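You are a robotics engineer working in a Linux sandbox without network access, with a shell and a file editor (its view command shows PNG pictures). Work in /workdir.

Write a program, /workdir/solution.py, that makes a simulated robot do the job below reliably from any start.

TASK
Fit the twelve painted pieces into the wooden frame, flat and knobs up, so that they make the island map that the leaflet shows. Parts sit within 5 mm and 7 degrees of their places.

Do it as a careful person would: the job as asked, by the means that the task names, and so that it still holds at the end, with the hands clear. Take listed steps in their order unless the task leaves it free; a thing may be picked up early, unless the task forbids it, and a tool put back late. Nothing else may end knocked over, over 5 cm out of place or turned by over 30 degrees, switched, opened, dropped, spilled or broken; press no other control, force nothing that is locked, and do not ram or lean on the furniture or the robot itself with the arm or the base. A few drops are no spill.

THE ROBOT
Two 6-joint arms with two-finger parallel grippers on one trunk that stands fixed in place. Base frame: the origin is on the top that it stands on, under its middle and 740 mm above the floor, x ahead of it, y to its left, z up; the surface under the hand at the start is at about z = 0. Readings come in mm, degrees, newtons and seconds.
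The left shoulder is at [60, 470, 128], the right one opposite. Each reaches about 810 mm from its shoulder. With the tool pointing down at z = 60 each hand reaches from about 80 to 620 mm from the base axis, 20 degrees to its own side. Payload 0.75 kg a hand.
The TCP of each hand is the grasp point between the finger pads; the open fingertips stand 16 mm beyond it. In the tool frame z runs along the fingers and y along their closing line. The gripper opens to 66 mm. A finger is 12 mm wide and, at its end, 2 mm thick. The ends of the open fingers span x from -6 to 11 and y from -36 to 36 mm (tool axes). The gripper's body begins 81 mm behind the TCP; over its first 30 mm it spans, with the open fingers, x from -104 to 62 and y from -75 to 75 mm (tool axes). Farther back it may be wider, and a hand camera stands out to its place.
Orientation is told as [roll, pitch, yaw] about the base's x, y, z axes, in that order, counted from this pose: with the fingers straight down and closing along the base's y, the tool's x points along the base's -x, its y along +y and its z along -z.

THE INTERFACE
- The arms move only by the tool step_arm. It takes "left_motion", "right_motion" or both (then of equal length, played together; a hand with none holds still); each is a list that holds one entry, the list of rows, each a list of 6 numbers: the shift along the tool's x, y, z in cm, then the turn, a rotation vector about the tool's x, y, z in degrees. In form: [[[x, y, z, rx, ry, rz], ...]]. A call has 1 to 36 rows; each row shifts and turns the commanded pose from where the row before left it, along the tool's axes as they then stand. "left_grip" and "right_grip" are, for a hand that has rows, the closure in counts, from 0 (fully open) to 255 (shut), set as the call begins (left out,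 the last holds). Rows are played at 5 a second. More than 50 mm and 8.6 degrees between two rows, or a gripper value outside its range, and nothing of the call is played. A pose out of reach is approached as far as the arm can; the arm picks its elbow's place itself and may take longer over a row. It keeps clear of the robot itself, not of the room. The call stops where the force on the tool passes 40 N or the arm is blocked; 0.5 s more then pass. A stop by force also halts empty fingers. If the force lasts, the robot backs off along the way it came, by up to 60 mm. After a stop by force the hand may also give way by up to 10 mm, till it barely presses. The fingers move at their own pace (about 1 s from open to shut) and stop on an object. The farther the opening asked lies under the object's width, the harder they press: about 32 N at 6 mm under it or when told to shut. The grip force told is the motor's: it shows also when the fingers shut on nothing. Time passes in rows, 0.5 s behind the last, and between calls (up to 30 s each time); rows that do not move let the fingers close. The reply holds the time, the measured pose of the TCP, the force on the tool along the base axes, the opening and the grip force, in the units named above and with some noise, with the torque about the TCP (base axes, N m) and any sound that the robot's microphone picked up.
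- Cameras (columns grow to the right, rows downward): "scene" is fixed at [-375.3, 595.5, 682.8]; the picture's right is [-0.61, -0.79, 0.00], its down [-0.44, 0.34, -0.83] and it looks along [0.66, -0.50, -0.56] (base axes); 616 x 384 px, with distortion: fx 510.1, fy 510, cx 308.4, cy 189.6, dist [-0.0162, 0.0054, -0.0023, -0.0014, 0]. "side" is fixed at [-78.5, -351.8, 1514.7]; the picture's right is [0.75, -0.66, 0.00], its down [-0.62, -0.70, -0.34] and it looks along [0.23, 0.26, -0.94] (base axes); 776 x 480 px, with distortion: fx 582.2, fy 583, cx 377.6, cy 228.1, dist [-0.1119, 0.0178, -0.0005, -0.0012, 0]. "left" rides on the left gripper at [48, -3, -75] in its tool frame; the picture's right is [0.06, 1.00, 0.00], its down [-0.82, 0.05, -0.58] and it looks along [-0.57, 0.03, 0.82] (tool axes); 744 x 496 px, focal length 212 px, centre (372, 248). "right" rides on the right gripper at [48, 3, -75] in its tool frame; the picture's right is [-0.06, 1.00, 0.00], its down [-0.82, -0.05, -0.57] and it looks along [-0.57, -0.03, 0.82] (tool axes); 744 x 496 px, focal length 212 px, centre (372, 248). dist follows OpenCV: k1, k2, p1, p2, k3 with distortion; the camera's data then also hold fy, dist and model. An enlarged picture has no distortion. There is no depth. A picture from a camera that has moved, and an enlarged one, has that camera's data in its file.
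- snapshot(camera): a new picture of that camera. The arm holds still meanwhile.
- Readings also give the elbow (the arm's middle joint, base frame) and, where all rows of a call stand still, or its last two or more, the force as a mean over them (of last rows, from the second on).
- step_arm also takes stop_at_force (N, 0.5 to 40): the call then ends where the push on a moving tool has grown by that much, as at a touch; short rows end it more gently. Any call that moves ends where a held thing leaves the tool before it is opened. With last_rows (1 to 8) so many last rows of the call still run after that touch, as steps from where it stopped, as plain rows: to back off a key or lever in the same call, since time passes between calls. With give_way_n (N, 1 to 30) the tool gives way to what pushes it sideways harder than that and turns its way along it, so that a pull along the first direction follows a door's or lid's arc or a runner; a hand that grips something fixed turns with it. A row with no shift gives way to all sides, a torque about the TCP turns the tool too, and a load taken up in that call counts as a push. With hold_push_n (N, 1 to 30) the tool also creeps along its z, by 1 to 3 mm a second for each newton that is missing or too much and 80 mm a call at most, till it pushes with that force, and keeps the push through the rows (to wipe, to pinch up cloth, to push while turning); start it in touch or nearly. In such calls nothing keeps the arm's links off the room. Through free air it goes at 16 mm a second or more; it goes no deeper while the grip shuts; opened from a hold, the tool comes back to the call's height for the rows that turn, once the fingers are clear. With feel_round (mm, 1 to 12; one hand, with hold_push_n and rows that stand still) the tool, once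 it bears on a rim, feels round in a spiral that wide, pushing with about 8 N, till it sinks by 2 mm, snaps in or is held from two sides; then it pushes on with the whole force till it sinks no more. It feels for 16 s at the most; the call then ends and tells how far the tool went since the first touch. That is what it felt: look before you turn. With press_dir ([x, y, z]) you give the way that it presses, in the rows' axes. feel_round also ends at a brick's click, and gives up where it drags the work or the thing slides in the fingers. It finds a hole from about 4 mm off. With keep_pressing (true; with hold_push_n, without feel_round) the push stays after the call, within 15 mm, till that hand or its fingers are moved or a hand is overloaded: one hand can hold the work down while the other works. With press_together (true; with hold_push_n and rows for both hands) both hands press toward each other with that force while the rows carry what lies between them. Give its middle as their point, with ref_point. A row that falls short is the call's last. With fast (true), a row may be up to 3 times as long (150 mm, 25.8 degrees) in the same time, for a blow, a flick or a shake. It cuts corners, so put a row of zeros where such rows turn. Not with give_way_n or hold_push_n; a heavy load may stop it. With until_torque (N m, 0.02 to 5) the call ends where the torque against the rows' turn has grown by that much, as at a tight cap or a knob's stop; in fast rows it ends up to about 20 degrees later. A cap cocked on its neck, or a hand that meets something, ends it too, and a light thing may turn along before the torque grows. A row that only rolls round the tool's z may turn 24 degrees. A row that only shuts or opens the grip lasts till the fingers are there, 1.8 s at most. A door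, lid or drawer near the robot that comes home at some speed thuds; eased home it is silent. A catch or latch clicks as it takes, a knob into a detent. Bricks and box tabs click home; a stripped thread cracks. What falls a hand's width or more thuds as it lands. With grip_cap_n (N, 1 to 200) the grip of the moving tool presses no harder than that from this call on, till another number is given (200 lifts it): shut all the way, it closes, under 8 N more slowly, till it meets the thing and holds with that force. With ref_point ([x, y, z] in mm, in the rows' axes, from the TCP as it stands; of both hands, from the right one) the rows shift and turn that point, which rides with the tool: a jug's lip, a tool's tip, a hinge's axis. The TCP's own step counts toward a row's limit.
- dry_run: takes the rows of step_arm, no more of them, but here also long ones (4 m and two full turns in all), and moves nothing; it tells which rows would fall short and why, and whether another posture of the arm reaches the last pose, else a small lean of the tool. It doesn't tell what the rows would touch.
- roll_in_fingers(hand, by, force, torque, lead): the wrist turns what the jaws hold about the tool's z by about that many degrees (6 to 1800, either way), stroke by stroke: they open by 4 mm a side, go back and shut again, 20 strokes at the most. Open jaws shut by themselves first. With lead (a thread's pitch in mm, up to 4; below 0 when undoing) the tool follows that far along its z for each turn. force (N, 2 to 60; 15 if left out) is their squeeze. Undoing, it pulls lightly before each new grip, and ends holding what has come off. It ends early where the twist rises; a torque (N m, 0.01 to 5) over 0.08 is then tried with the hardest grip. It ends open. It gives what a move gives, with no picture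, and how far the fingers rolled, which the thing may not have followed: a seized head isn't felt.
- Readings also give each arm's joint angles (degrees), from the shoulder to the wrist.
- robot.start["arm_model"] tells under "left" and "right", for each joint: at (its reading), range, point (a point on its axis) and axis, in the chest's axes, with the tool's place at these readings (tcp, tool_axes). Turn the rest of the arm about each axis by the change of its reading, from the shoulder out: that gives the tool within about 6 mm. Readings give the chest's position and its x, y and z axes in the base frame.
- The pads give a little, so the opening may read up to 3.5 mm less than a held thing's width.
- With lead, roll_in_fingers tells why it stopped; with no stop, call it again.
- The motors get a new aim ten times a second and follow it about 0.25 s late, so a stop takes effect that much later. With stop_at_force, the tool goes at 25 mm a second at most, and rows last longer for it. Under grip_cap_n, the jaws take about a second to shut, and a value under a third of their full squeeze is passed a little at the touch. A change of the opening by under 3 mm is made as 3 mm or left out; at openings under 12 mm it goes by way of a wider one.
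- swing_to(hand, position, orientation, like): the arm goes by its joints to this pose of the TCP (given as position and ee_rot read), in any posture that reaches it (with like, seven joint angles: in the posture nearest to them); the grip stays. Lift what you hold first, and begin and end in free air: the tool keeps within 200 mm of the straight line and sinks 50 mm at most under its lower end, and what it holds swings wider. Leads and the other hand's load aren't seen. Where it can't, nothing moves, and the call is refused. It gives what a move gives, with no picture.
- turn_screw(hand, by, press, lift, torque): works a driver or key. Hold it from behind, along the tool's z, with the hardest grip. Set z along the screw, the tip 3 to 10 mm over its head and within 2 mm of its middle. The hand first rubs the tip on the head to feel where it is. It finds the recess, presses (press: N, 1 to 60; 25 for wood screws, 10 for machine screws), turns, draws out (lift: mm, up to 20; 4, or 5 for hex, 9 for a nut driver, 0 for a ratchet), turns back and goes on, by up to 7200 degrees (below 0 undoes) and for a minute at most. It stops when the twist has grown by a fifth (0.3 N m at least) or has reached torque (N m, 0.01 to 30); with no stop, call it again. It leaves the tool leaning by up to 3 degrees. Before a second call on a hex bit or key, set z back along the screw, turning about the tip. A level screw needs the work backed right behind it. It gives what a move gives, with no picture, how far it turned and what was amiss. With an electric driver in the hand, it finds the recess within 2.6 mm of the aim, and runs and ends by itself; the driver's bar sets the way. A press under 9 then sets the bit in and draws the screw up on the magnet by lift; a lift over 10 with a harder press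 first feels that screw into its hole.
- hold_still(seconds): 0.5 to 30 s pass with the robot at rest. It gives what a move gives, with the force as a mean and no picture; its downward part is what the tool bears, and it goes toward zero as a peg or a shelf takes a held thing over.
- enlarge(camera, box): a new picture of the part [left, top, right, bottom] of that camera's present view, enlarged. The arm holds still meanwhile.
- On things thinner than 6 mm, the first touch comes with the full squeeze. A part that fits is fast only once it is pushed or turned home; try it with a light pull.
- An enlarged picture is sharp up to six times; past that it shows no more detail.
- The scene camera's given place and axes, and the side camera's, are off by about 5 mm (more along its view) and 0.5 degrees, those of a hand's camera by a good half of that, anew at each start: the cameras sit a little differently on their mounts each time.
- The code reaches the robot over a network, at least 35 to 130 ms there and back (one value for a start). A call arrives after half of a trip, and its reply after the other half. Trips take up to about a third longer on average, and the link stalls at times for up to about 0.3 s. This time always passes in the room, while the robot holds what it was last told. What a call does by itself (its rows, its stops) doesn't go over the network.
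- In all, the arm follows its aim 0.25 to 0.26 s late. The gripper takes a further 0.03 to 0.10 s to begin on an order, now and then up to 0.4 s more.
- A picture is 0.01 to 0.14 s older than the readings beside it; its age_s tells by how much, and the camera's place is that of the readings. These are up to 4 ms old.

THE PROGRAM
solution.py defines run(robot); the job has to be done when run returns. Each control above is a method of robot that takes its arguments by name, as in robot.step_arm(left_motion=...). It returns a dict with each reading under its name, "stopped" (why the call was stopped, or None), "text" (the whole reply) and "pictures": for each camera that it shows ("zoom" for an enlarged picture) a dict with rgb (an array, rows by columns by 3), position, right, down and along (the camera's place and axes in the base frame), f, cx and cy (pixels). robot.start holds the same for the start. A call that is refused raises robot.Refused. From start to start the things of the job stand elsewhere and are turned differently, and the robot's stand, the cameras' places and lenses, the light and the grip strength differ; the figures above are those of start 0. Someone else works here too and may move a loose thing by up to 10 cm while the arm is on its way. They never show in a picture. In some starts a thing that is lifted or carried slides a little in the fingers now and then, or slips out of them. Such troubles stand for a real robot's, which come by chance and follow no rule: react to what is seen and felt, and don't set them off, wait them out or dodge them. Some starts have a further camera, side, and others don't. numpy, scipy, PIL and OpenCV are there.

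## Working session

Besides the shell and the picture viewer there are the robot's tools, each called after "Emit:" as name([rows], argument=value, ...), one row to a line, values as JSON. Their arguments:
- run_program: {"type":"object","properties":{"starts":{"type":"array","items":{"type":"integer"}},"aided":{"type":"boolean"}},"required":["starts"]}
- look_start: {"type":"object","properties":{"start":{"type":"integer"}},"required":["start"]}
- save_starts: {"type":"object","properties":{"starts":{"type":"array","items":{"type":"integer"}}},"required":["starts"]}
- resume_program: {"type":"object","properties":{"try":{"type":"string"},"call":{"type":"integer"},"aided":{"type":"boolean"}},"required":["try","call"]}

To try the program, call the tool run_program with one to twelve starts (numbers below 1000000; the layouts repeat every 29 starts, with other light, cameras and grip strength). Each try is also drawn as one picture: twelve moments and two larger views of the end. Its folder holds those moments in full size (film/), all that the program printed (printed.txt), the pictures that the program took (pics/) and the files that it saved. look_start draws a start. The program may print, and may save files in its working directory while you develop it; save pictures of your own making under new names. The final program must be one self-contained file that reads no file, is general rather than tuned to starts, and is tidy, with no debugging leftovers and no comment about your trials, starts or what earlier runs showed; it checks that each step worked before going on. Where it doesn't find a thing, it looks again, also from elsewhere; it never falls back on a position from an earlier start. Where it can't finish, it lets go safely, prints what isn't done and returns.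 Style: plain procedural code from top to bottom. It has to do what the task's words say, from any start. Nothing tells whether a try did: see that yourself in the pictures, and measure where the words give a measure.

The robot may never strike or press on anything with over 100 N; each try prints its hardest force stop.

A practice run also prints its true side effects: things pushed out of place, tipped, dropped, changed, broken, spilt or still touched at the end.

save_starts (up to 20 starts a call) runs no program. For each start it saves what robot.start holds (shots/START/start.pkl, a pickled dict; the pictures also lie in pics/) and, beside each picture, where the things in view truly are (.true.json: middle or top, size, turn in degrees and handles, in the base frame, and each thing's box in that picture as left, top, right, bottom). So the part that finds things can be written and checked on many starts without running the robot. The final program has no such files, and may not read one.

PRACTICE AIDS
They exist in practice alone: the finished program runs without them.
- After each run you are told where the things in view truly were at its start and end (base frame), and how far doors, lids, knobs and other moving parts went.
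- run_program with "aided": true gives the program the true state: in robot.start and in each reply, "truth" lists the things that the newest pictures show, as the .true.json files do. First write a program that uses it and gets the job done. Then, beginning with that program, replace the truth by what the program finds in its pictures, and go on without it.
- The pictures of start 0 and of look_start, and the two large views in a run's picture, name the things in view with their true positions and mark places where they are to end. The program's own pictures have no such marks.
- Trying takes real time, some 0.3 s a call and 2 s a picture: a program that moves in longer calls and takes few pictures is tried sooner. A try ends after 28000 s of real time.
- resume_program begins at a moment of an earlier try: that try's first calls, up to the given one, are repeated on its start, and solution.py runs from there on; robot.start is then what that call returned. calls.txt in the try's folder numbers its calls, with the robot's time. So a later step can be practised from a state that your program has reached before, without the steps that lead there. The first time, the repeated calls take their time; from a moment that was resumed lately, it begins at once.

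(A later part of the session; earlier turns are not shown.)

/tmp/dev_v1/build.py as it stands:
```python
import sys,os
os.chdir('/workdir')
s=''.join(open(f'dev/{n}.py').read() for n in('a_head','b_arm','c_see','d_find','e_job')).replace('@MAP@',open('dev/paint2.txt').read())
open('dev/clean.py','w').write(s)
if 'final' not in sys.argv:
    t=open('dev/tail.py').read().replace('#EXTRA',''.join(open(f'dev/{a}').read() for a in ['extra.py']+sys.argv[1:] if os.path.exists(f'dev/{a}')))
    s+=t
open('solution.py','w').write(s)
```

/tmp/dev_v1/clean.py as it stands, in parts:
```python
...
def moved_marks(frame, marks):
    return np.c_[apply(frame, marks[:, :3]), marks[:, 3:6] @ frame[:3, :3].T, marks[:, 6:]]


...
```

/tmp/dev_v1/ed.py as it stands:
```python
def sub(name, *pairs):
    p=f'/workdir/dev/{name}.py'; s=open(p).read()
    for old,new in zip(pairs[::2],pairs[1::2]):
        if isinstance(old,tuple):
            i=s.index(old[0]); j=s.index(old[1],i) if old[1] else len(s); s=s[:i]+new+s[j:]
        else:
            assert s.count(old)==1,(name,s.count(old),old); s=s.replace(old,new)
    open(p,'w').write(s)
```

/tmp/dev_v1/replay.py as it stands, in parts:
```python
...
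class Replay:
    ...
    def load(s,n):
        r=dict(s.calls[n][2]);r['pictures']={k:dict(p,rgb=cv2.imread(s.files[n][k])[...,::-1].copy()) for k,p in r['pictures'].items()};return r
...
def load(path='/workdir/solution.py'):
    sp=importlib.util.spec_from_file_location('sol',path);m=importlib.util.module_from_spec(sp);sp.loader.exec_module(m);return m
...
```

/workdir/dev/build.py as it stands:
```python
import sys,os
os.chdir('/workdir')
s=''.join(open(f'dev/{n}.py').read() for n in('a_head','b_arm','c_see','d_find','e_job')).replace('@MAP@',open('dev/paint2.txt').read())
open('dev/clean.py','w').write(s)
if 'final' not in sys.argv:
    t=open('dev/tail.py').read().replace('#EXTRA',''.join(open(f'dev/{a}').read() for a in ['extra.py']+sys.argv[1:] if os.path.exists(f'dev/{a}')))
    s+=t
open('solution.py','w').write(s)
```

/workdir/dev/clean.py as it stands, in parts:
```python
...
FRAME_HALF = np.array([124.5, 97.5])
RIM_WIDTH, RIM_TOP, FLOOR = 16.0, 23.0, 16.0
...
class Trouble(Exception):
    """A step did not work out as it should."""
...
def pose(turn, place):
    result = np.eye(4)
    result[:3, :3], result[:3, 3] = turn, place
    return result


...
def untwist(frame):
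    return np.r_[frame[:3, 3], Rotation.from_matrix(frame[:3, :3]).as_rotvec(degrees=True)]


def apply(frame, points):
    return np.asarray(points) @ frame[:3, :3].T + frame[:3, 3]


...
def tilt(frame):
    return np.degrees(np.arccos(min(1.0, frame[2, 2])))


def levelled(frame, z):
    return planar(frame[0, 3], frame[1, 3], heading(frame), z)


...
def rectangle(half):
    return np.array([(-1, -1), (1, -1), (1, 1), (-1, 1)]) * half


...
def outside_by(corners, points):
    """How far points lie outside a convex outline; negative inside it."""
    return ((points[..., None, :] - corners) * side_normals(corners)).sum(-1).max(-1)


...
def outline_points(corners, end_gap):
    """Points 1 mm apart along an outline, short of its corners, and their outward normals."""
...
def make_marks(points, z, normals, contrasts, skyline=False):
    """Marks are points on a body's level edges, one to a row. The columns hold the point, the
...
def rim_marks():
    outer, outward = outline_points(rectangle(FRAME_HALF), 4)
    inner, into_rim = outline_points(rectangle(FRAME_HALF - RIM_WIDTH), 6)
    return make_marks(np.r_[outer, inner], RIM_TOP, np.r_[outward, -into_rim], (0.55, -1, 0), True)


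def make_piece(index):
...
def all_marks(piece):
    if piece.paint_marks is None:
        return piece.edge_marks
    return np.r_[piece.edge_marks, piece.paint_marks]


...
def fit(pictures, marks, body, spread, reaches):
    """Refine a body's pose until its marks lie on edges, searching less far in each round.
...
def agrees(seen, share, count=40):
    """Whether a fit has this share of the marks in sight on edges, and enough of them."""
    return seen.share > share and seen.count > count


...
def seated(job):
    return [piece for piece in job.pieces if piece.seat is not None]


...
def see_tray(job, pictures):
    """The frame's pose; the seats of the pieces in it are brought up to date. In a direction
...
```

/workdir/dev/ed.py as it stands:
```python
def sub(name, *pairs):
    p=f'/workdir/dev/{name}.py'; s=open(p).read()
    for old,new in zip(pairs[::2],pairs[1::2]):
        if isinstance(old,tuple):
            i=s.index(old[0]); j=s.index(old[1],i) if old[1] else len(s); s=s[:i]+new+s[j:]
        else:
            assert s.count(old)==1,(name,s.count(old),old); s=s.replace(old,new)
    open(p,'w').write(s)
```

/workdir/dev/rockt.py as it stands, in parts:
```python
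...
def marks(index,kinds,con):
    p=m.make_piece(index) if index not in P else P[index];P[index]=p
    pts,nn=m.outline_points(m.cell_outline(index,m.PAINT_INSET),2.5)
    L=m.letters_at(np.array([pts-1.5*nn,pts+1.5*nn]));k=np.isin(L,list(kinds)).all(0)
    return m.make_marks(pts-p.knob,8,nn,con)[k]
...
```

View /workdir/view/a.png

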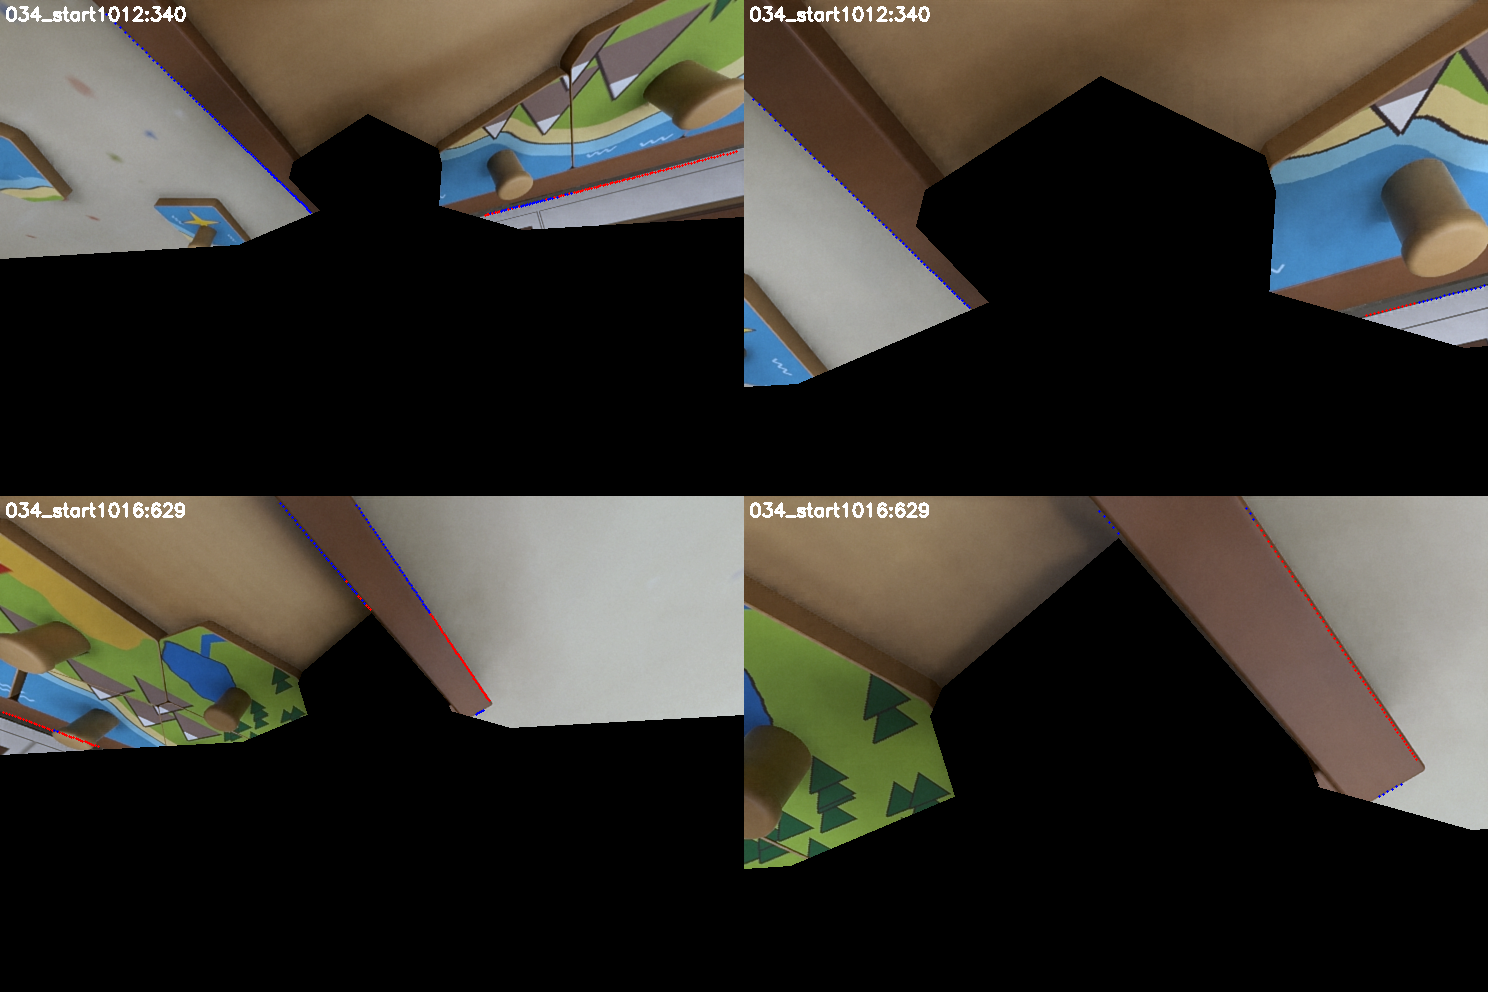

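```bash
cd /workdir && cat > dev/trayt.py <<'E'
import sys;sys.path.insert(0,'/workdir/dev')
from replay import *
from types import SimpleNamespace
m=load('/workdir/dev/clean.py');np.set_printoptions(precision=2,suppress=True,linewidth=220)
P=[m.make_piece(i) for i in range(12)]
def moved(frame,marks): return np.c_[m.apply(frame, marks[:, :3]), marks[:, 3:6] @ frame[:3, :3].T, marks[:, 6:]]
SP=np.array([2,2,.7,.2,.2,.7]);rim=m.rim_marks()
for f in sys.argv[1:]:
  stats=[]
  for r in pickle.load(open(f,'rb')):
    pics=[SimpleNamespace(**dict(p,rgb=p['rgb'].astype(np.float32))) for p in r['pics']]
    allm=np.concatenate([rim]+[moved(s,np.r_[P[i].edge_marks,pm] if pm is not None else P[i].edge_marks) for i,s,pm in r['seats']])
    a=m.fit(pics,rim,r['frame'],SP,(6,3.5,2,1.2))
    j=m.fit(pics,allm,r['frame'],SP,(6,3.5,2,1.2))
    j2=m.fit(pics,allm,r['frame'],SP,(3.5,2,1.2))
    aj=m.fit(pics,allm,a.pose,SP,(1.2,))
    b=m.fit(pics,rim,j.pose,SP,(2,1.2))
    eye=m.apply(m.inv(r['frame']),pics[0].camera[:3,3])*(1,1,0)+(0,0,20)
    d=lambda x,y:(m.apply(x.pose,eye)-m.apply(y.pose,eye))
    stats.append((j.share,j.count,b.share,b.count,a.share,a.count))
    if np.linalg.norm(d(a,b))>.6 or np.linalg.norm(d(j,j2))>.6 or j.share<.55 or b.count<80 or b.share<.5:
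        print(f[10:-4],r['n'],r['held'],len(r['seats']),'rim',a.count,round(a.share,2),'->joint',aj.count,'| joint',j.count,round(j.share,2),'j2',j2.count,'| rim2',b.count,round(b.share,2),'a-b',d(a,b),'j-j2',d(j,j2),'j-b',d(j,b))
  s=np.array(stats);print(f,len(s),'min',s.min(0),'median',np.median(s,0))
E
python3 dev/trayt.py /tmp/tray_034_start1012.pkl /tmp/tray_034_start1016.pkl /tmp/tray_034_start1013.pkl /tmp/tray_022_start51.pkl > /tmp/t1.txt & python3 dev/trayt.py /tmp/tray_034_start1020.pkl /tmp/tray_033_start1000.pkl /tmp/tray_026_start38.pkl /tmp/tray_026_start84.pkl > /tmp/t2.txt; wait; cat /tmp/t1.txt /tmp/t2.txt | cut -c1-200
```

```text
034_start1012 340 [3] 3 rim 205 0.71 ->joint 300 | joint 1087 0.78 j2 1088 | rim2 181 0.61 a-b [4.17 0.71 0.78] j-j2 [-0.  0.  0.] j-b [-0.42 -0.   -0.05]
034_start1012 345 [3] 3 rim 227 0.79 ->joint 332 | joint 1066 0.82 j2 403 | rim2 222 0.73 a-b [5.78 0.55 0.43] j-j2 [-4.5  -1.29 -1.28] j-b [-0.26  0.08 -0.01]
034_start1012 350 [3] 3 rim 239 0.79 ->joint 308 | joint 372 0.28 j2 321 | rim2 294 1.0 a-b [ 2.14 -1.3  -1.17] j-j2 [-2.17  0.78  0.83] j-b [ 0.12 -0.33 -0.1 ]
034_start1012 356 [3] 3 rim 186 0.75 ->joint 266 | joint 329 0.28 j2 248 | rim2 243 1.0 a-b [ 1.59 -1.56 -1.09] j-j2 [-2.78  0.12 -0.12] j-b [ 0.36 -0.39 -0.05]
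034_start1012 360 [3] 3 rim 202 0.72 ->joint 322 | joint 1149 0.9 j2 351 | rim2 299 1.0 a-b [8.81 0.38 0.47] j-j2 [-6.32  1.93  2.09] j-b [-0.15  0.16  0.04]
034_start1012 365 [3] 3 rim 179 0.68 ->joint 257 | joint 274 0.22 j2 303 | rim2 190 0.73 a-b [ 2.29 -1.76 -2.13] j-j2 [-0.67  1.33  1.59] j-b [-0.9  -0.2  -0.18]
034_start1012 369 [3] 3 rim 184 0.68 ->joint 284 | joint 298 0.24 j2 308 | rim2 190 0.72 a-b [ 1.9  -1.22 -1.55] j-j2 [-1.02  0.03  0.13] j-b [-1.05 -0.2  -0.19]
034_start1012 374 [3] 3 rim 165 0.76 ->joint 289 | joint 326 0.3 j2 298 | rim2 189 0.9 a-b [ 1.56 -1.39 -1.29] j-j2 [-0.61  0.71  0.74] j-b [ 0.15 -0.19 -0.05]
034_start1012 378 [3] 3 rim 184 0.72 ->joint 265 | joint 317 0.25 j2 329 | rim2 154 0.59 a-b [ 4.42 -0.29 -0.38] j-j2 [-0.15  0.06  0.09] j-b [ 0.03  0.   -0.  ]
034_start1012 384 [3] 3 rim 179 0.72 ->joint 272 | joint 307 0.24 j2 259 | rim2 149 0.58 a-b [ 5.36 -0.44 -0.57] j-j2 [-4.58  0.41  0.51] j-b [ 0.08 -0.    0.  ]
034_start1012 391 [3] 3 rim 164 0.85 ->joint 263 | joint 251 0.23 j2 251 | rim2 163 0.84 a-b [0.   0.29 0.32] j-j2 [-0.11 -0.26 -0.27] j-b [-0.35 -0.06 -0.06]
034_start1012 395 [3] 3 rim 182 0.79 ->joint 278 | joint 214 0.17 j2 236 | rim2 155 0.63 a-b [ 4.36 -0.16 -0.23] j-j2 [-1.46  0.13  0.18] j-b [ 0.  0. -0.]
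034_start1012 401 [3] 3 rim 175 0.73 ->joint 269 | joint 261 0.19 j2 243 | rim2 176 0.73 a-b [0.02 0.09 0.11] j-j2 [ 0.73 -0.35 -0.51] j-b [-0.42 -0.06 -0.06]
034_start1012 408 [3] 3 rim 170 0.85 ->joint 261 | joint 251 0.21 j2 261 | rim2 168 0.84 a-b [0.11 0.02 0.03] j-j2 [-0.38 -0.18 -0.21] j-b [-0.22 -0.05 -0.04]
034_start1012 475 [3] 3 rim 242 1.0 ->joint 753 | joint 743 0.98 j2 744 | rim2 241 1.0 a-b [ 0.43 -0.3  -0.45] j-j2 [ 0. -0.  0.] j-b [-0.1  -0.02  0.01]
034_start1012 527 [4] 4 rim 106 0.66 ->joint 179 | joint 1091 0.86 j2 1089 | rim2 123 0.73 a-b [ 1.92 -0.18  2.07] j-j2 [-0. -0.  0.] j-b [-0.05 -0.01 -0.14]
034_start1012 715 [8] 8 rim 276 0.97 ->joint 2369 | joint 2388 0.79 j2 2390 | rim2 275 0.98 a-b [-0.01  0.63 -0.  ] j-j2 [0. 0. 0.] j-b [ 0.01  0.28 -0.04]
034_start1012 719 [8] 8 rim 180 0.84 ->joint 1489 | joint 1860 0.84 j2 1860 | rim2 165 0.75 a-b [0.28 0.05 1.15] j-j2 [-0. -0. -0.] j-b [-0.    0.01 -0.  ]
034_start1012 765 [9] 9 rim 222 1.0 ->joint 2433 | joint 2925 0.89 j2 2926 | rim2 224 1.0 a-b [ 0.1  -1.44  0.03] j-j2 [ 0.  0. -0.] j-b [-0.01 -0.02  0.08]
034_start1012 787 [9] 9 rim 157 0.91 ->joint 1134 | joint 2322 0.88 j2 2322 | rim2 176 0.97 a-b [ 0.96 -0.01  1.6 ] j-j2 [-0. -0. -0.] j-b [-0.09  0.06 -0.29]
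034_start1012 871 [10] 11 rim 257 1.0 ->joint 1049 | joint 2510 0.88 j2 2510 | rim2 258 1.0 a-b [ 0.33 -1.9   0.41] j-j2 [-0. -0. -0.] j-b [-0.05  0.01  0.1 ]
034_start1012 875 [10] 11 rim 168 0.73 ->joint 2096 | joint 2132 0.89 j2 2132 | rim2 181 0.79 a-b [0.28 0.27 0.48] j-j2 [ 0.  0. -0.] j-b [-0.1  -0.02 -0.16]
034_start1012 887 [10] 11 rim 164 0.73 ->joint 659 | joint 2116 0.87 j2 2114 | rim2 178 0.76 a-b [ 1.14 -0.02  2.11] j-j2 [-0. -0.  0.] j-b [-0.09  0.03 -0.13]
034_start1012 897 [10] 11 rim 170 0.72 ->joint 721 | joint 2148 0.84 j2 2149 | rim2 215 0.86 a-b [1.34 1.2  2.77] j-j2 [-0.  0.  0.] j-b [0.19 0.04 0.18]
034_start1012 901 [10] 11 rim 160 0.68 ->joint 720 | joint 2076 0.81 j2 2080 | rim2 213 0.85 a-b [1.29 1.25 2.68] j-j2 [-0.  0.  0.] j-b [0.21 0.06 0.16]
034_start1012 906 [10] 11 rim 162 0.72 ->joint 822 | joint 1950 0.81 j2 1946 | rim2 185 0.79 a-b [1.13 1.42 2.08] j-j2 [ 0.  0. -0.] j-b [ 0.16  0.21 -0.15]
034_start1012 934 [10] 11 rim 162 0.73 ->joint 1074 | joint 1037 0.44 j2 1322 | rim2 190 0.86 a-b [0.41 0.53 0.51] j-j2 [0.27 0.45 1.09] j-b [-0.11  0.08 -0.28]
034_start1012 953 [10] 11 rim 160 0.78 ->joint 937 | joint 929 0.43 j2 1208 | rim2 160 0.78 a-b [0.36 0.67 0.38] j-j2 [0.32 0.44 1.  ] j-b [0.18 0.17 0.13]
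034_start1012 963 [] 11 rim 353 0.93 ->joint 1600 | joint 1781 0.47 j2 1782 | rim2 241 0.64 a-b [-0.75 -1.72 -2.09] j-j2 [0. 0. 0.] j-b [ 0.44 -0.34  0.11]
034_start1012 968 [] 11 rim 564 0.99 ->joint 3816 | joint 3856 0.7 j2 3855 | rim2 563 0.98 a-b [-0.24 -0.33  0.45] j-j2 [ 0. -0. -0.] j-b [ 0.38  0.13 -0.02]
/tmp/tray_034_start1012.pkl 92 min [  0.17 167.     0.58 123.     0.66 106.  ] median [   0.88 1420.5     0.99  256.      0.99  253.5 ]
034_start1016 614 [8] 8 rim 231 0.77 ->joint 2200 | joint 2269 0.74 j2 2265 | rim2 235 0.79 a-b [ 0.01  0.73 -0.64] j-j2 [0. 0. 0.] j-b [-0.13 -0.32 -0.01]
034_start1016 618 [8] 8 rim 160 0.82 ->joint 1694 | joint 1768 0.76 j2 1769 | rim2 155 0.81 a-b [ 0.02  0.52 -0.32] j-j2 [-0.  0.  0.] j-b [-0.13 -0.21 -0.1 ]
034_start1016 629 [8] 8 rim 49 0.52 ->joint 1427 | joint 1470 0.77 j2 1473 | rim2 201 0.79 a-b [ 0.2   0.79 -0.51] j-j2 [-0.  0. -0.] j-b [-0.14  0.08 -0.3 ]
034_start1016 655 [] 7 rim 641 0.96 ->joint 3134 | joint 3150 0.68 j2 3153 | rim2 628 0.94 a-b [ 0.02 -0.33  0.65] j-j2 [-0. -0.  0.] j-b [-0.27  0.22 -0.32]
/tmp/tray_034_start1016.pkl 85 min [  0.68 191.     0.79 143.     0.52  49.  ] median [   0.85 2097.      1.    317.      1.    318.  ]
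034_start1013 428 [4] 4 rim 238 1.0 ->joint 1166 | joint 1170 0.96 j2 1170 | rim2 240 1.0 a-b [0.46 0.39 0.  ] j-j2 [-0. -0.  0.] j-b [ 0.08 -0.35  0.01]
034_start1013 505 [5] 5 rim 339 1.0 ->joint 1500 | joint 1511 0.86 j2 1512 | rim2 341 1.0 a-b [ 0.12 -0.77 -0.  ] j-j2 [-0.  0. -0.] j-b [ 0.02 -0.05  0.06]
034_start1013 533 [] 5 rim 286 0.95 ->joint 1704 | joint 1876 0.75 j2 1876 | rim2 289 0.96 a-b [ 0.03 -0.75 -0.01] j-j2 [ 0.  0. -0.] j-b [ 0.34 -0.12  0.26]
034_start1013 617 [6] 6 rim 434 0.98 ->joint 1634 | joint 1673 0.84 j2 1675 | rim2 443 1.0 a-b [-0.47 -0.27  0.34] j-j2 [-0. -0.  0.] j-b [ 0.45 -0.13  0.3 ]
034_start1013 646 [] 6 rim 388 0.83 ->joint 1997 | joint 2058 0.62 j2 2060 | rim2 462 0.99 a-b [-0.53 -0.39  0.35] j-j2 [-0. -0.  0.] j-b [-0.3  -0.55  0.89]
/tmp/tray_034_start1013.pkl 88 min [  0.62 187.     0.92 137.     0.83 138.  ] median [   0.87 2001.5     1.    309.      0.99  303.5 ]
022_start51 286 [2] 2 rim 313 1.0 ->joint 1219 | joint 1244 0.96 j2 1243 | rim2 312 1.0 a-b [ 0.12  0.41 -0.56] j-j2 [-0.  0.  0.] j-b [-0.12  0.04 -0.06]
022_start51 310 [] 2 rim 456 1.0 ->joint 916 | joint 1186 0.81 j2 1186 | rim2 454 1.0 a-b [ 0.16 -0.77 -0.8 ] j-j2 [-0.  0. -0.] j-b [-0.05  0.62  0.03]
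022_start51 592 [] 6 rim 389 0.96 ->joint 1549 | joint 1760 0.56 j2 1756 | rim2 381 0.94 a-b [ 0.3  -0.6  -0.57] j-j2 [ 0. -0. -0.] j-b [-0.27  1.11 -0.11]
022_start51 837 [] 8 rim 465 0.68 ->joint 1480 | joint 1500 0.46 j2 1497 | rim2 494 0.73 a-b [ 0.22  0.14 -0.61] j-j2 [ 0.01  0.01 -0.  ] j-b [-0.05 -0.04 -0.17]
/tmp/tray_022_start51.pkl 87 min [  0.46 139.     0.73 132.     0.68 131.  ] median [   0.87 1780.      1.    274.      1.    274.  ]
034_start1020 1048 [] 11 rim 402 1.0 ->joint 2664 | joint 2558 0.63 j2 2561 | rim2 399 0.99 a-b [-0.16 -0.51 -0.34] j-j2 [-0. -0.  0.] j-b [-0.37  0.03  0.24]
/tmp/tray_034_start1020.pkl 93 min [  0.63 138.     0.9  138.     0.91 138.  ] median [   0.89 2114.      1.    289.      1.    289.  ]
033_start1000 329 [] 2 rim 438 1.0 ->joint 1258 | joint 1269 0.9 j2 1269 | rim2 440 1.0 a-b [ 0.45 -0.67 -0.39] j-j2 [-0.  0. -0.] j-b [ 0.04  0.12 -0.03]
033_start1000 673 [8] 8 rim 420 0.91 ->joint 420 | joint 420 0.91 j2 161 | rim2 419 0.9 a-b [0. 0. 0.] j-j2 [-4.37  0.06 -0.08] j-b [0. 0. 0.]
/tmp/tray_033_start1000.pkl 89 min [  0.56 141.     0.75 135.     0.75 135.  ] median [   0.84 1610.      1.    340.      1.    340.  ]
026_start38 591 [] 6 rim 362 0.99 ->joint 1663 | joint 1779 0.55 j2 1783 | rim2 271 0.75 a-b [-0.36 -0.67 -0.14] j-j2 [ 0.  0. -0.] j-b [-0.66  0.55  0.65]
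026_start38 780 [11] 10 rim 260 1.0 ->joint 1781 | joint 1816 0.76 j2 1816 | rim2 261 1.0 a-b [ 0.02 -0.61 -0.07] j-j2 [-0. -0. -0.] j-b [ 0.08  0.15 -0.05]
/tmp/tray_026_start38.pkl 74 min [  0.55 185.     0.68 108.     0.68 108.  ] median [   0.85 1748.5     0.99  320.      0.99  323.5 ]
026_start84 343 [3] 3 rim 189 0.61 ->joint 333 | joint 1279 0.78 j2 1279 | rim2 184 0.57 a-b [2.66 0.21 0.41] j-j2 [ 0. -0. -0.] j-b [-0.11  0.01 -0.01]
026_start84 349 [3] 3 rim 207 0.66 ->joint 362 | joint 1141 0.67 j2 1141 | rim2 186 0.57 a-b [2.51 0.   0.31] j-j2 [ 0. -0. -0.] j-b [ 0.3  -0.03  0.04]
026_start84 353 [3] 3 rim 234 0.88 ->joint 801 | joint 850 0.58 j2 849 | rim2 221 0.83 a-b [-1.14 -0.22  0.13] j-j2 [0.   0.01 0.01] j-b [-0.06 -0.12  0.01]
026_start84 365 [] 3 rim 576 1.0 ->joint 1491 | joint 1501 0.75 j2 1501 | rim2 575 1.0 a-b [ 0.42 -0.8  -1.33] j-j2 [ 0. -0.  0.] j-b [ 0.15  0.07 -0.04]
026_start84 565 [6] 6 rim 178 0.95 ->joint 333 | joint 1389 0.87 j2 1389 | rim2 159 0.79 a-b [1.67 0.23 1.64] j-j2 [-0.  0. -0.] j-b [-0.43  0.02 -0.35]
026_start84 657 [8] 8 rim 176 0.78 ->joint 1450 | joint 2166 0.82 j2 2167 | rim2 174 0.74 a-b [ 0.51 -0.03  2.04] j-j2 [-0.  0.  0.] j-b [0.07 0.01 0.37]
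026_start84 662 [8] 8 rim 174 0.79 ->joint 1432 | joint 1414 0.54 j2 1415 | rim2 178 0.81 a-b [-0.07 -0.   -0.32] j-j2 [ 0. -0. -0.] j-b [-0.23  0.43 -0.26]
026_start84 706 [9] 9 rim 248 1.0 ->joint 2690 | joint 2940 0.83 j2 2939 | rim2 248 1.0 a-b [ 0.11 -1.26  0.06] j-j2 [0. 0. 0.] j-b [-0.04 -0.06  0.06]
026_start84 722 [9] 9 rim 155 0.89 ->joint 1121 | joint 2323 0.87 j2 2322 | rim2 168 0.92 a-b [ 0.87 -0.02  1.4 ] j-j2 [-0. -0.  0.] j-b [-0.17  0.04 -0.38]
026_start84 807 [10] 11 rim 246 1.0 ->joint 2157 | joint 2399 0.85 j2 2401 | rim2 246 1.0 a-b [ 0.32 -1.26  0.41] j-j2 [-0.  0.  0.] j-b [-0.04  0.03  0.09]
026_start84 839 [10] 11 rim 169 0.74 ->joint 771 | joint 2074 0.85 j2 2072 | rim2 187 0.79 a-b [1.11 0.05 2.02] j-j2 [-0.  0.  0.] j-b [-0.08 -0.01 -0.04]
026_start84 843 [10] 11 rim 168 0.74 ->joint 800 | joint 1857 0.79 j2 1857 | rim2 192 0.82 a-b [1.03 1.44 1.93] j-j2 [ 0. -0.  0.] j-b [ 0.05  0.09 -0.04]
026_start84 870 [10] 11 rim 167 0.72 ->joint 1009 | joint 1679 0.67 j2 1682 | rim2 189 0.78 a-b [0.96 0.88 1.89] j-j2 [-0.  0.  0.] j-b [ 0.01  0.06 -0.23]
026_start84 892 [10] 11 rim 167 0.73 ->joint 953 | joint 1574 0.64 j2 1576 | rim2 189 0.79 a-b [0.99 1.32 1.92] j-j2 [-0. -0. -0.] j-b [ 0.06  0.09 -0.2 ]
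026_start84 898 [10] 11 rim 168 0.71 ->joint 1024 | joint 1619 0.64 j2 1616 | rim2 186 0.76 a-b [0.95 0.95 1.93] j-j2 [-0.  0. -0.] j-b [-0.04  0.05 -0.31]
026_start84 924 [10] 11 rim 171 0.82 ->joint 833 | joint 1435 0.64 j2 1432 | rim2 170 0.79 a-b [0.59 0.92 1.1 ] j-j2 [0. 0. 0.] j-b [ 0.03  0.11 -0.29]
026_start84 932 [] 11 rim 364 0.95 ->joint 1541 | joint 1772 0.47 j2 1786 | rim2 246 0.65 a-b [-0.55 -1.81 -1.54] j-j2 [-0.01 -0.    0.01] j-b [ 0.79 -0.48  0.16]
026_start84 937 [] 11 rim 581 1.0 ->joint 3784 | joint 3807 0.68 j2 3807 | rim2 580 1.0 a-b [-0.29 -0.39  0.51] j-j2 [-0. -0. -0.] j-b [ 0.37  0.12 -0.01]
/tmp/tray_026_start84.pkl 82 min [  0.47 148.     0.57 139.     0.61 139.  ] median [   0.88 1645.5     0.99  286.5     0.99  290.5 ]
```

```bash
cd /workdir && cat > dev/trayt2.py <<'E'
import sys;sys.path.insert(0,'/workdir/dev')
from replay import *
from types import SimpleNamespace
m=load('/workdir/dev/clean.py');np.set_printoptions(precision=2,suppress=True,linewidth=220)
P=[m.make_piece(i) for i in range(12)]
def moved(frame,marks): return np.c_[m.apply(frame, marks[:, :3]), marks[:, 3:6] @ frame[:3, :3].T, marks[:, 6:]]
SP=np.array([2,2,.7,.2,.2,.7]);rim=m.rim_marks();outer=np.abs(m.outside_by(m.rectangle(m.FRAME_HALF),rim[:,:2]))<1
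def rims(k):
    r=rim.copy();c=np.array([k,-1,0]);r[outer,6:9]=c/np.linalg.norm(c);return r
KS=(.55,.7,.85,1.0);R=[rims(k) for k in KS]
for f in sys.argv[1:]:
  stats=[]
  for r in pickle.load(open(f,'rb')):
    if '1012' in f and 345<r['n']<410: continue
    pics=[SimpleNamespace(**dict(p,rgb=p['rgb'].astype(np.float32))) for p in r['pics']]
    allm=np.concatenate([R[1]]+[moved(s,np.r_[P[i].edge_marks,pm] if pm is not None else P[i].edge_marks) for i,s,pm in r['seats']])
    j=m.fit(pics,allm,r['frame'],SP,(6,3.5,2,1.2))
    eye=m.apply(m.inv(r['frame']),pics[0].camera[:3,3])*(1,1,0)+(0,0,20)
    row=[]
    for rm in R:
        a=m.fit(pics,rm,r['frame'],SP,(6,3.5,2,1.2));row.append((np.linalg.norm(m.apply(a.pose,eye)-m.apply(j.pose,eye)),a.share,a.count))
    stats.append(row)
  s=np.array(stats);print(f[10:-4],'n>1',(s[...,0]>1).sum(0),'n>2',(s[...,0]>2).sum(0),'mean d',s[...,0].mean(0),'share',s[...,1].mean(0),'min',s[...,1].min(0),s[...,2].min(0))
E
python3 dev/trayt2.py /tmp/tray_034_start1012.pkl /tmp/tray_034_start1016.pkl /tmp/tray_034_start1013.pkl /tmp/tray_022_start51.pkl > /tmp/t1.txt & python3 dev/trayt2.py /tmp/tray_034_start1020.pkl /tmp/tray_033_start1000.pkl /tmp/tray_026_start38.pkl /tmp/tray_026_start84.pkl > /tmp/t2.txt; wait; cat /tmp/t1.txt /tmp/t2.txt | cut -c1-200
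```

```text
034_start1012 n>1 [15 13 13 11] n>2 [9 7 2 1] mean d [0.69 0.63 0.45 0.44] share [0.95 0.96 0.97 0.98] min [0.66 0.68 0.75 0.88] [106. 132. 134. 135.]
034_start1016 n>1 [2 2 2 2] n>2 [0 0 0 0] mean d [0.26 0.25 0.25 0.27] share [0.98 0.98 0.98 0.98] min [0.52 0.77 0.78 0.79] [ 49. 143. 143. 142.]
034_start1013 n>1 [1 1 1 1] n>2 [0 0 0 0] mean d [0.28 0.28 0.29 0.3 ] share [0.99 0.99 0.99 0.99] min [0.83 0.83 0.84 0.82] [138. 138. 138. 138.]
022_start51 n>1 [3 3 3 3] n>2 [0 0 0 0] mean d [0.24 0.24 0.25 0.26] share [0.98 0.98 0.98 0.98] min [0.68 0.68 0.67 0.66] [131. 131. 132. 132.]
034_start1020 n>1 [0 0 0 0] n>2 [0 0 0 0] mean d [0.17 0.17 0.17 0.19] share [0.99 0.99 0.99 0.99] min [0.91 0.91 0.91 0.91] [138. 138. 138. 138.]
033_start1000 n>1 [0 0 0 0] n>2 [0 0 0 0] mean d [0.23 0.23 0.24 0.27] share [0.97 0.97 0.97 0.95] min [0.75 0.75 0.75 0.74] [135. 135. 135. 134.]
026_start38 n>1 [2 2 2 2] n>2 [0 0 0 0] mean d [0.23 0.23 0.24 0.25] share [0.97 0.97 0.97 0.96] min [0.68 0.68 0.69 0.69] [108. 109. 109. 109.]
026_start84 n>1 [19 18 15 12] n>2 [10  9  3  1] mean d [0.64 0.61 0.48 0.42] share [0.95 0.95 0.96 0.97] min [0.61 0.6  0.6  0.71] [139. 139. 139. 140.]
```

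```bash
cd /workdir && python3 - <<'E'
import sys;sys.path.insert(0,'dev')
from ed import sub
sub('a_head',('def rim_marks','def make_piece'),'''def moved_marks(place, marks):
    return np.c_[apply(place, marks[:, :3]), marks[:, 3:6] @ place[:3, :3].T, marks[:, 6:]]


def rim_marks():
    outer, outward = outline_points(rectangle(FRAME_HALF), 4)
    inner, into_rim = outline_points(rectangle(FRAME_HALF - RIM_WIDTH), 6)
    return np.r_[make_marks(outer, RIM_TOP, outward, (0.9, -1, 0), skyline=True),
                 make_marks(inner, RIM_TOP, -into_rim, (0.55, -1, 0), skyline=True)]


''')
sub('e_job',('def see_tray','def see_work'),'''def see_tray(job, pictures):
    """The frame's pose; the seats of the pieces in it are brought up to date. The frame is
    first fitted as one body with these pieces, which counts where little of the rim shows."""
    marks = [rim_marks(), *(moved_marks(piece.seat, all_marks(piece)) for piece in seated(job))]
    whole = fit(pictures, np.concatenate(marks), job.frame, np.array([2, 2, 0.7, 0.2, 0.2, 0.7]),
                (6, 3.5, 2, 1.2))
    rim = fit(pictures, marks[0], whole.pose, np.array([0.5, 0.5, 0.3, 0.1, 0.1, 0.3]), (2, 1.2))
    if not agrees(rim, 0.4, 60):
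        raise Trouble("the frame is not where it was")
    for piece in seated(job):
        seen = fit(pictures, all_marks(piece), rim.pose @ piece.seat,
                   np.array([1.5, 1.5, 0, 0, 0, 1.5]), (3.5, 2, 1.2, 0.7))
        if agrees(seen, 0.6):
            piece.seat = levelled(inv(rim.pose) @ seen.pose, FLOOR)
    job.frame = levelled(rim.pose, 0)
    return rim.pose


''')
E
cp dev/clean.py /tmp/old_clean.py; python3 dev/build.py; cat > dev/trayt3.py <<'E'
import sys;sys.path.insert(0,'/workdir/dev')
from replay import *
from types import SimpleNamespace
np.set_printoptions(precision=2,suppress=True,linewidth=220)
ms=[load('/tmp/old_clean.py'),load('/workdir/dev/clean.py')]
PP=[[m.make_piece(i) for i in range(12)] for m in ms]
for f in sys.argv[1:]:
  recs=pickle.load(open(f,'rb'));out=[]
  for m,P in zip(ms,PP):
    job=SimpleNamespace(pieces=P,frame=recs[0]['frame']);jumps=[];fails=0;fr=[]
    for p in P: p.seat=None
    for r in recs:
        pics=[SimpleNamespace(**dict(p,rgb=p['rgb'].astype(np.float32))) for p in r['pics']]
        now={i:(s,pm) for i,s,pm in r['seats']}
        for p in P:
            if p.index not in now: p.keep=p.seat if p.seat is not None else getattr(p,'keep',None);p.seat=None
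            elif p.seat is None: p.seat,p.paint_marks=now[p.index]
        before={p.index:p.seat for p in m.seated(job)}
        try: m.see_tray(job,pics)
        except m.Trouble: fails+=1;continue
        fr.append(job.frame[:2,3])
        jumps+=[np.linalg.norm((p.seat-before[p.index])[:2,3]) for p in m.seated(job) if p.seat is not before[p.index]]
    j=np.array(jumps);off=np.array([p.seat[:2,3]-p.knob for p in m.seated(job)])
    print(f[10:-4],'fails',fails,'updates',len(j),'jump mean/90/99',j.mean().round(2),np.percentile(j,(90,99)),'frame sd',np.std(fr,0),'final off mean',off.mean(0),'max',np.abs(off).max().round(2),flush=True)
E
python3 dev/trayt3.py /tmp/tray_034_start1012.pkl /tmp/tray_034_start1016.pkl /tmp/tray_034_start1013.pkl /tmp/tray_022_start51.pkl > /tmp/t1.txt & python3 dev/trayt3.py /tmp/tray_034_start1020.pkl /tmp/tray_033_start1000.pkl /tmp/tray_026_start38.pkl /tmp/tray_026_start84.pkl > /tmp/t2.txt; wait; cat /tmp/t1.txt /tmp/t2.txt | cut -c1-200; cat dev/rimt.py | head -30
```

```text
034_start1012 fails 5 updates 8 jump mean/90/99 0.07 [0.12 0.15] frame sd [6.86 1.17] final off mean [-0.34  0.46] max 1.92
034_start1012 fails 0 updates 389 jump mean/90/99 0.14 [0.28 0.89] frame sd [0.67 0.67] final off mean [-0.34  0.8 ] max 2.01
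034_start1016 fails 1 updates 407 jump mean/90/99 0.15 [0.37 0.67] frame sd [0.46 0.26] final off mean [-0.82  0.91] max 2.22
034_start1016 fails 0 updates 411 jump mean/90/99 0.13 [0.28 0.58] frame sd [0.44 0.25] final off mean [-0.83  0.88] max 2.31
034_start1013 fails 0 updates 430 jump mean/90/99 0.15 [0.3 1. ] frame sd [0.43 0.8 ] final off mean [-0.9   0.03] max 2.69
034_start1013 fails 0 updates 433 jump mean/90/99 0.12 [0.22 1.05] frame sd [0.36 0.84] final off mean [-0.72  0.28] max 2.43
022_start51 fails 0 updates 404 jump mean/90/99 0.15 [0.3 1.3] frame sd [0.51 0.29] final off mean [-1.3   0.59] max 3.11
022_start51 fails 0 updates 403 jump mean/90/99 0.16 [0.29 1.08] frame sd [0.5  0.33] final off mean [-1.22  0.68] max 3.05
034_start1020 fails 0 updates 462 jump mean/90/99 0.12 [0.23 0.84] frame sd [0.24 0.29] final off mean [-0.22  0.9 ] max 2.03
034_start1020 fails 0 updates 461 jump mean/90/99 0.13 [0.25 0.94] frame sd [0.26 0.32] final off mean [-0.16  0.92] max 2.04
033_start1000 fails 0 updates 367 jump mean/90/99 0.13 [0.28 0.79] frame sd [0.26 0.32] final off mean [-0.44  0.7 ] max 1.69
033_start1000 fails 0 updates 368 jump mean/90/99 0.14 [0.29 0.63] frame sd [0.29 0.29] final off mean [-0.33  0.79] max 1.66
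026_start38 fails 0 updates 334 jump mean/90/99 0.15 [0.35 1.03] frame sd [0.38 0.35] final off mean [-0.78  0.8 ] max 1.73
026_start38 fails 0 updates 336 jump mean/90/99 0.15 [0.35 1.03] frame sd [0.41 0.37] final off mean [-0.74  0.83] max 1.74
026_start84 fails 0 updates 335 jump mean/90/99 0.29 [0.83 2.04] frame sd [0.8  0.95] final off mean [-0.94  0.86] max 2.26
026_start84 fails 0 updates 366 jump mean/90/99 0.14 [0.29 0.66] frame sd [0.53 0.7 ] final off mean [-0.82  0.95] max 2.22
import sys;sys.path.insert(0,'/workdir/dev')
from replay import *
from types import SimpleNamespace
m=load('/workdir/dev/clean.py');np.set_printoptions(precision=2,suppress=True,linewidth=220)
def marks(k,b=0):
    outer,outward=m.outline_points(m.rectangle(m.FRAME_HALF),4);inner,into=m.outline_points(m.rectangle(m.FRAME_HALF-m.RIM_WIDTH),6)
    return np.r_[m.make_marks(outer,m.RIM_TOP,outward,(k,-1,0),True),m.make_marks(inner,m.RIM_TOP,-into,(k,-1,b),True)]
KS=[0.4,0.5,0.55,0.6];M=[marks(k) for k in KS]
for f in sorted(glob.glob('/tmp/rim_*.pkl')):
    near=[];far=[]
    for n,pics,guess,res,c,sh,spread,reaches in pickle.load(open(f,'rb')):
        pics=[SimpleNamespace(**dict(p,rgb=p['rgb'].astype(np.float32))) for p in pics]
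        R=[m.fit(pics,mk,guess,spread,reaches) for mk in M]
        row=[(r.share,np.linalg.norm((r.pose-res)[:2,3])) for r in R]
        (near if len(reaches)==4 else far).append(row)
        if min(r.share for r in R)<0.6 or max(x[1] for x in row)>0.6: print('   ',n,len(reaches),np.array(row).T.ravel())
    near,far=np.array(near),np.array(far)
    print(f[9:-4],'near min',near[...,0].min(0),'mean',near[...,0].mean(0),'far min',far[...,0].min(0),'mean',far[...,0].mean(0))
```

```bash
cd /workdir && cat > dev/rimt3.py <<'E'
import sys;sys.path.insert(0,'/workdir/dev')
from replay import *
from types import SimpleNamespace
m=load('/workdir/dev/clean.py');o=load('/tmp/old_clean.py');np.set_printoptions(precision=2,suppress=True,linewidth=220)
M=[o.rim_marks(),m.rim_marks()]
for f in sorted(glob.glob('/tmp/rim_*.pkl')):
    far=[]
    for n,pics,guess,res,c,sh,spread,reaches in pickle.load(open(f,'rb')):
        if len(reaches)==4: continue
        pics=[SimpleNamespace(**dict(p,rgb=p['rgb'].astype(np.float32))) for p in pics]
        R=[m.fit(pics,mk,guess,spread,reaches) for mk in M]
        far.append([R[0].share,R[1].share,*m.untwist(m.inv(R[0].pose)@R[1].pose)])
    far=np.array(far);print(f[9:-4],len(far),'min',far[:,:2].min(0),'mean',far[:,:2].mean(0),'diff',np.abs(far[:,2:]).max(0),far[:,2:].mean(0))
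E
python3 dev/rimt3.py
```

```text
022_start51 15 min [0.85 0.88] mean [0.97 0.97] diff [0.1  0.09 0.15 0.21 0.02 0.01] [-0.02  0.01 -0.06 -0.02 -0.   -0.  ]
026_start38 14 min [0.84 0.83] mean [0.97 0.97] diff [0.11 0.1  0.2  0.24 0.03 0.01] [-0.02  0.01 -0.05 -0.01 -0.01  0.  ]
026_start84 17 min [0.69 0.77] mean [0.93 0.95] diff [2.11 1.6  6.47 1.04 1.33 0.33] [ 0.08 -0.13 -0.51 -0.07  0.06 -0.01]
030_start100 14 min [0.85 0.79] mean [0.97 0.97] diff [1.44 1.44 4.83 0.18 3.14 0.02] [-0.14  0.11 -0.42 -0.02 -0.23 -0.  ]
030_start102 14 min [0.84 0.83] mean [0.96 0.96] diff [0.12 0.32 0.22 0.54 0.02 0.02] [-0.02 -0.02 -0.1   0.03 -0.01  0.  ]
031_start103 16 min [0.76 0.12] mean [0.92 0.85] diff [4.48 4.07 1.34 2.18 1.79 1.79] [ 0.26 -0.25 -0.06  0.11 -0.12 -0.11]
031_start104 16 min [0.84 0.89] mean [0.96 0.97] diff [0.17 0.1  0.25 0.33 0.03 0.03] [-0.03  0.01 -0.07 -0.02 -0.01 -0.  ]
033_start1000 15 min [0.82 0.76] mean [0.96 0.95] diff [0.16 0.12 0.28 0.33 0.03 0.02] [-0.03  0.01 -0.1  -0.03 -0.01 -0.  ]
```

```bash
cd /workdir && cat > dev/rimt3.py <<'E'
import sys;sys.path.insert(0,'/workdir/dev')
from replay import *
from types import SimpleNamespace
m=load('/workdir/dev/clean.py');np.set_printoptions(precision=2,suppress=True,linewidth=220)
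rim=m.rim_marks();outer=np.abs(m.outside_by(m.rectangle(m.FRAME_HALF),rim[:,:2]))<1
def rims(k):
    r=rim.copy();c=np.array([k,-1,0]);r[outer,6:9]=c/np.linalg.norm(c);return r
M=[rims(k) for k in (.55,.7,.8,.9)]
for f in sorted(glob.glob('/tmp/rim_*.pkl')):
    for n,pics,guess,res,c,sh,spread,reaches in pickle.load(open(f,'rb')):
        if len(reaches)==4: continue
        pics=[SimpleNamespace(**dict(p,rgb=p['rgb'].astype(np.float32))) for p in pics]
        R=[m.fit(pics,mk,guess,spread,reaches) for mk in M]
        if max(np.abs(m.untwist(m.inv(R[0].pose)@r.pose)).max() for r in R)>.7 or min(r.share for r in R)<.78:
            print(f[9:-4],n,' | '.join(f'{r.share:.2f} {r.count} {r.pose[:3,3]} {m.tilt(r.pose):.1f}' for r in R))
E
python3 dev/rimt3.py
```

```text
026_start84 51 0.73 1178 [220.89 -75.31  -8.83] 3.3 | 0.75 1216 [220.83 -75.11  -9.04] 3.3 | 0.77 1259 [220.78 -74.96  -9.2 ] 3.3 | 0.80 1311 [220.73 -74.75  -9.42] 3.3
026_start84 87 1.00 629 [207.62 -56.06   6.4 ] 1.7 | 0.97 641 [206.15 -58.35   0.01] 0.1 | 0.97 645 [206.15 -58.35  -0.02] 0.0 | 0.98 647 [206.15 -58.34  -0.04] 0.0
026_start84 372 0.69 1254 [206.2  -58.37   0.71] 0.4 | 0.72 1297 [206.16 -58.42   0.63] 0.5 | 0.74 1332 [206.13 -58.46   0.55] 0.5 | 0.77 1392 [206.08 -58.53   0.43] 0.5
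030_start100 27 0.95 566 [365.05  -9.41   4.97] 3.2 | 0.98 606 [366.52  -7.69   0.28] 0.2 | 0.98 603 [366.51  -7.69   0.26] 0.2 | 0.98 601 [366.49  -7.69   0.24] 0.2
031_start103 12 0.76 1252 [321.43 -53.37 -11.93] 2.9 | 0.74 1218 [321.43 -53.41 -12.02] 2.9 | 0.72 1188 [321.43 -53.44 -12.11] 2.9 | 0.68 1112 [321.43 -53.49 -12.23] 2.9
031_start103 22 0.98 790 [296.53 -70.29   0.13] 2.6 | 0.97 792 [296.51 -70.28   0.03] 2.5 | 0.97 789 [296.5  -70.28  -0.02] 2.5 | 0.12 112 [292.13 -74.41   1.58] 1.0
031_start103 736 0.78 1274 [304.1  -61.64  -0.57] 0.1 | 0.76 1249 [304.1  -61.69  -0.67] 0.1 | 0.75 1223 [304.1  -61.73  -0.76] 0.1 | 0.72 1189 [304.1  -61.8   -0.91] 0.1
031_start103 840 0.76 1253 [303.88 -61.91  -0.42] 0.1 | 0.75 1230 [303.88 -61.97  -0.53] 0.1 | 0.73 1199 [303.88 -62.02  -0.63] 0.1 | 0.70 1151 [303.88 -62.09  -0.77] 0.1
033_start1000 12 0.83 1325 [367.91   2.25  -5.46] 2.6 | 0.81 1291 [367.93   2.23  -5.55] 2.6 | 0.80 1266 [367.94   2.21  -5.63] 2.6 | 0.76 1214 [367.96   2.17  -5.73] 2.6
033_start1000 711 0.82 1277 [357.28 -10.66  -0.71] 0.2 | 0.81 1249 [357.29 -10.69  -0.79] 0.2 | 0.79 1227 [357.31 -10.72  -0.87] 0.2 | 0.77 1191 [357.32 -10.76  -0.99] 0.2
```

```bash
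cd /workdir && python3 - <<'E'
import sys;sys.path.insert(0,'dev')
from ed import sub
sub('a_head','outward, (0.9, -1, 0)','outward, (0.8, -1, 0)')
sub('d_find','agrees(seen, 0.7, 150)','agrees(seen, 0.6, 150)')
E
python3 dev/build.py; sed -i 's#^ms=.*#ms=[load("/workdir/dev/clean.py")]#' dev/trayt3.py; python3 dev/trayt3.py /tmp/tray_034_start1012.pkl /tmp/tray_034_start1016.pkl & python3 dev/trayt3.py /tmp/tray_026_start84.pkl /tmp/tray_033_start1000.pkl; wait; awk 'length>100' dev/clean.py; python3 -m pyflakes dev/clean.py 2>&1 | head
```

```text
026_start84 fails 0 updates 366 jump mean/90/99 0.15 [0.32 0.76] frame sd [0.53 0.7 ] final off mean [-0.84  0.93] max 2.21
034_start1012 fails 0 updates 389 jump mean/90/99 0.14 [0.3  0.87] frame sd [0.67 0.67] final off mean [-0.35  0.79] max 2.0
033_start1000 fails 0 updates 366 jump mean/90/99 0.13 [0.28 0.65] frame sd [0.28 0.29] final off mean [-0.34  0.77] max 1.65
034_start1016 fails 0 updates 412 jump mean/90/99 0.13 [0.28 0.58] frame sd [0.44 0.25] final off mean [-0.85  0.87] max 2.32
python3.13: No module named pyflakes
```

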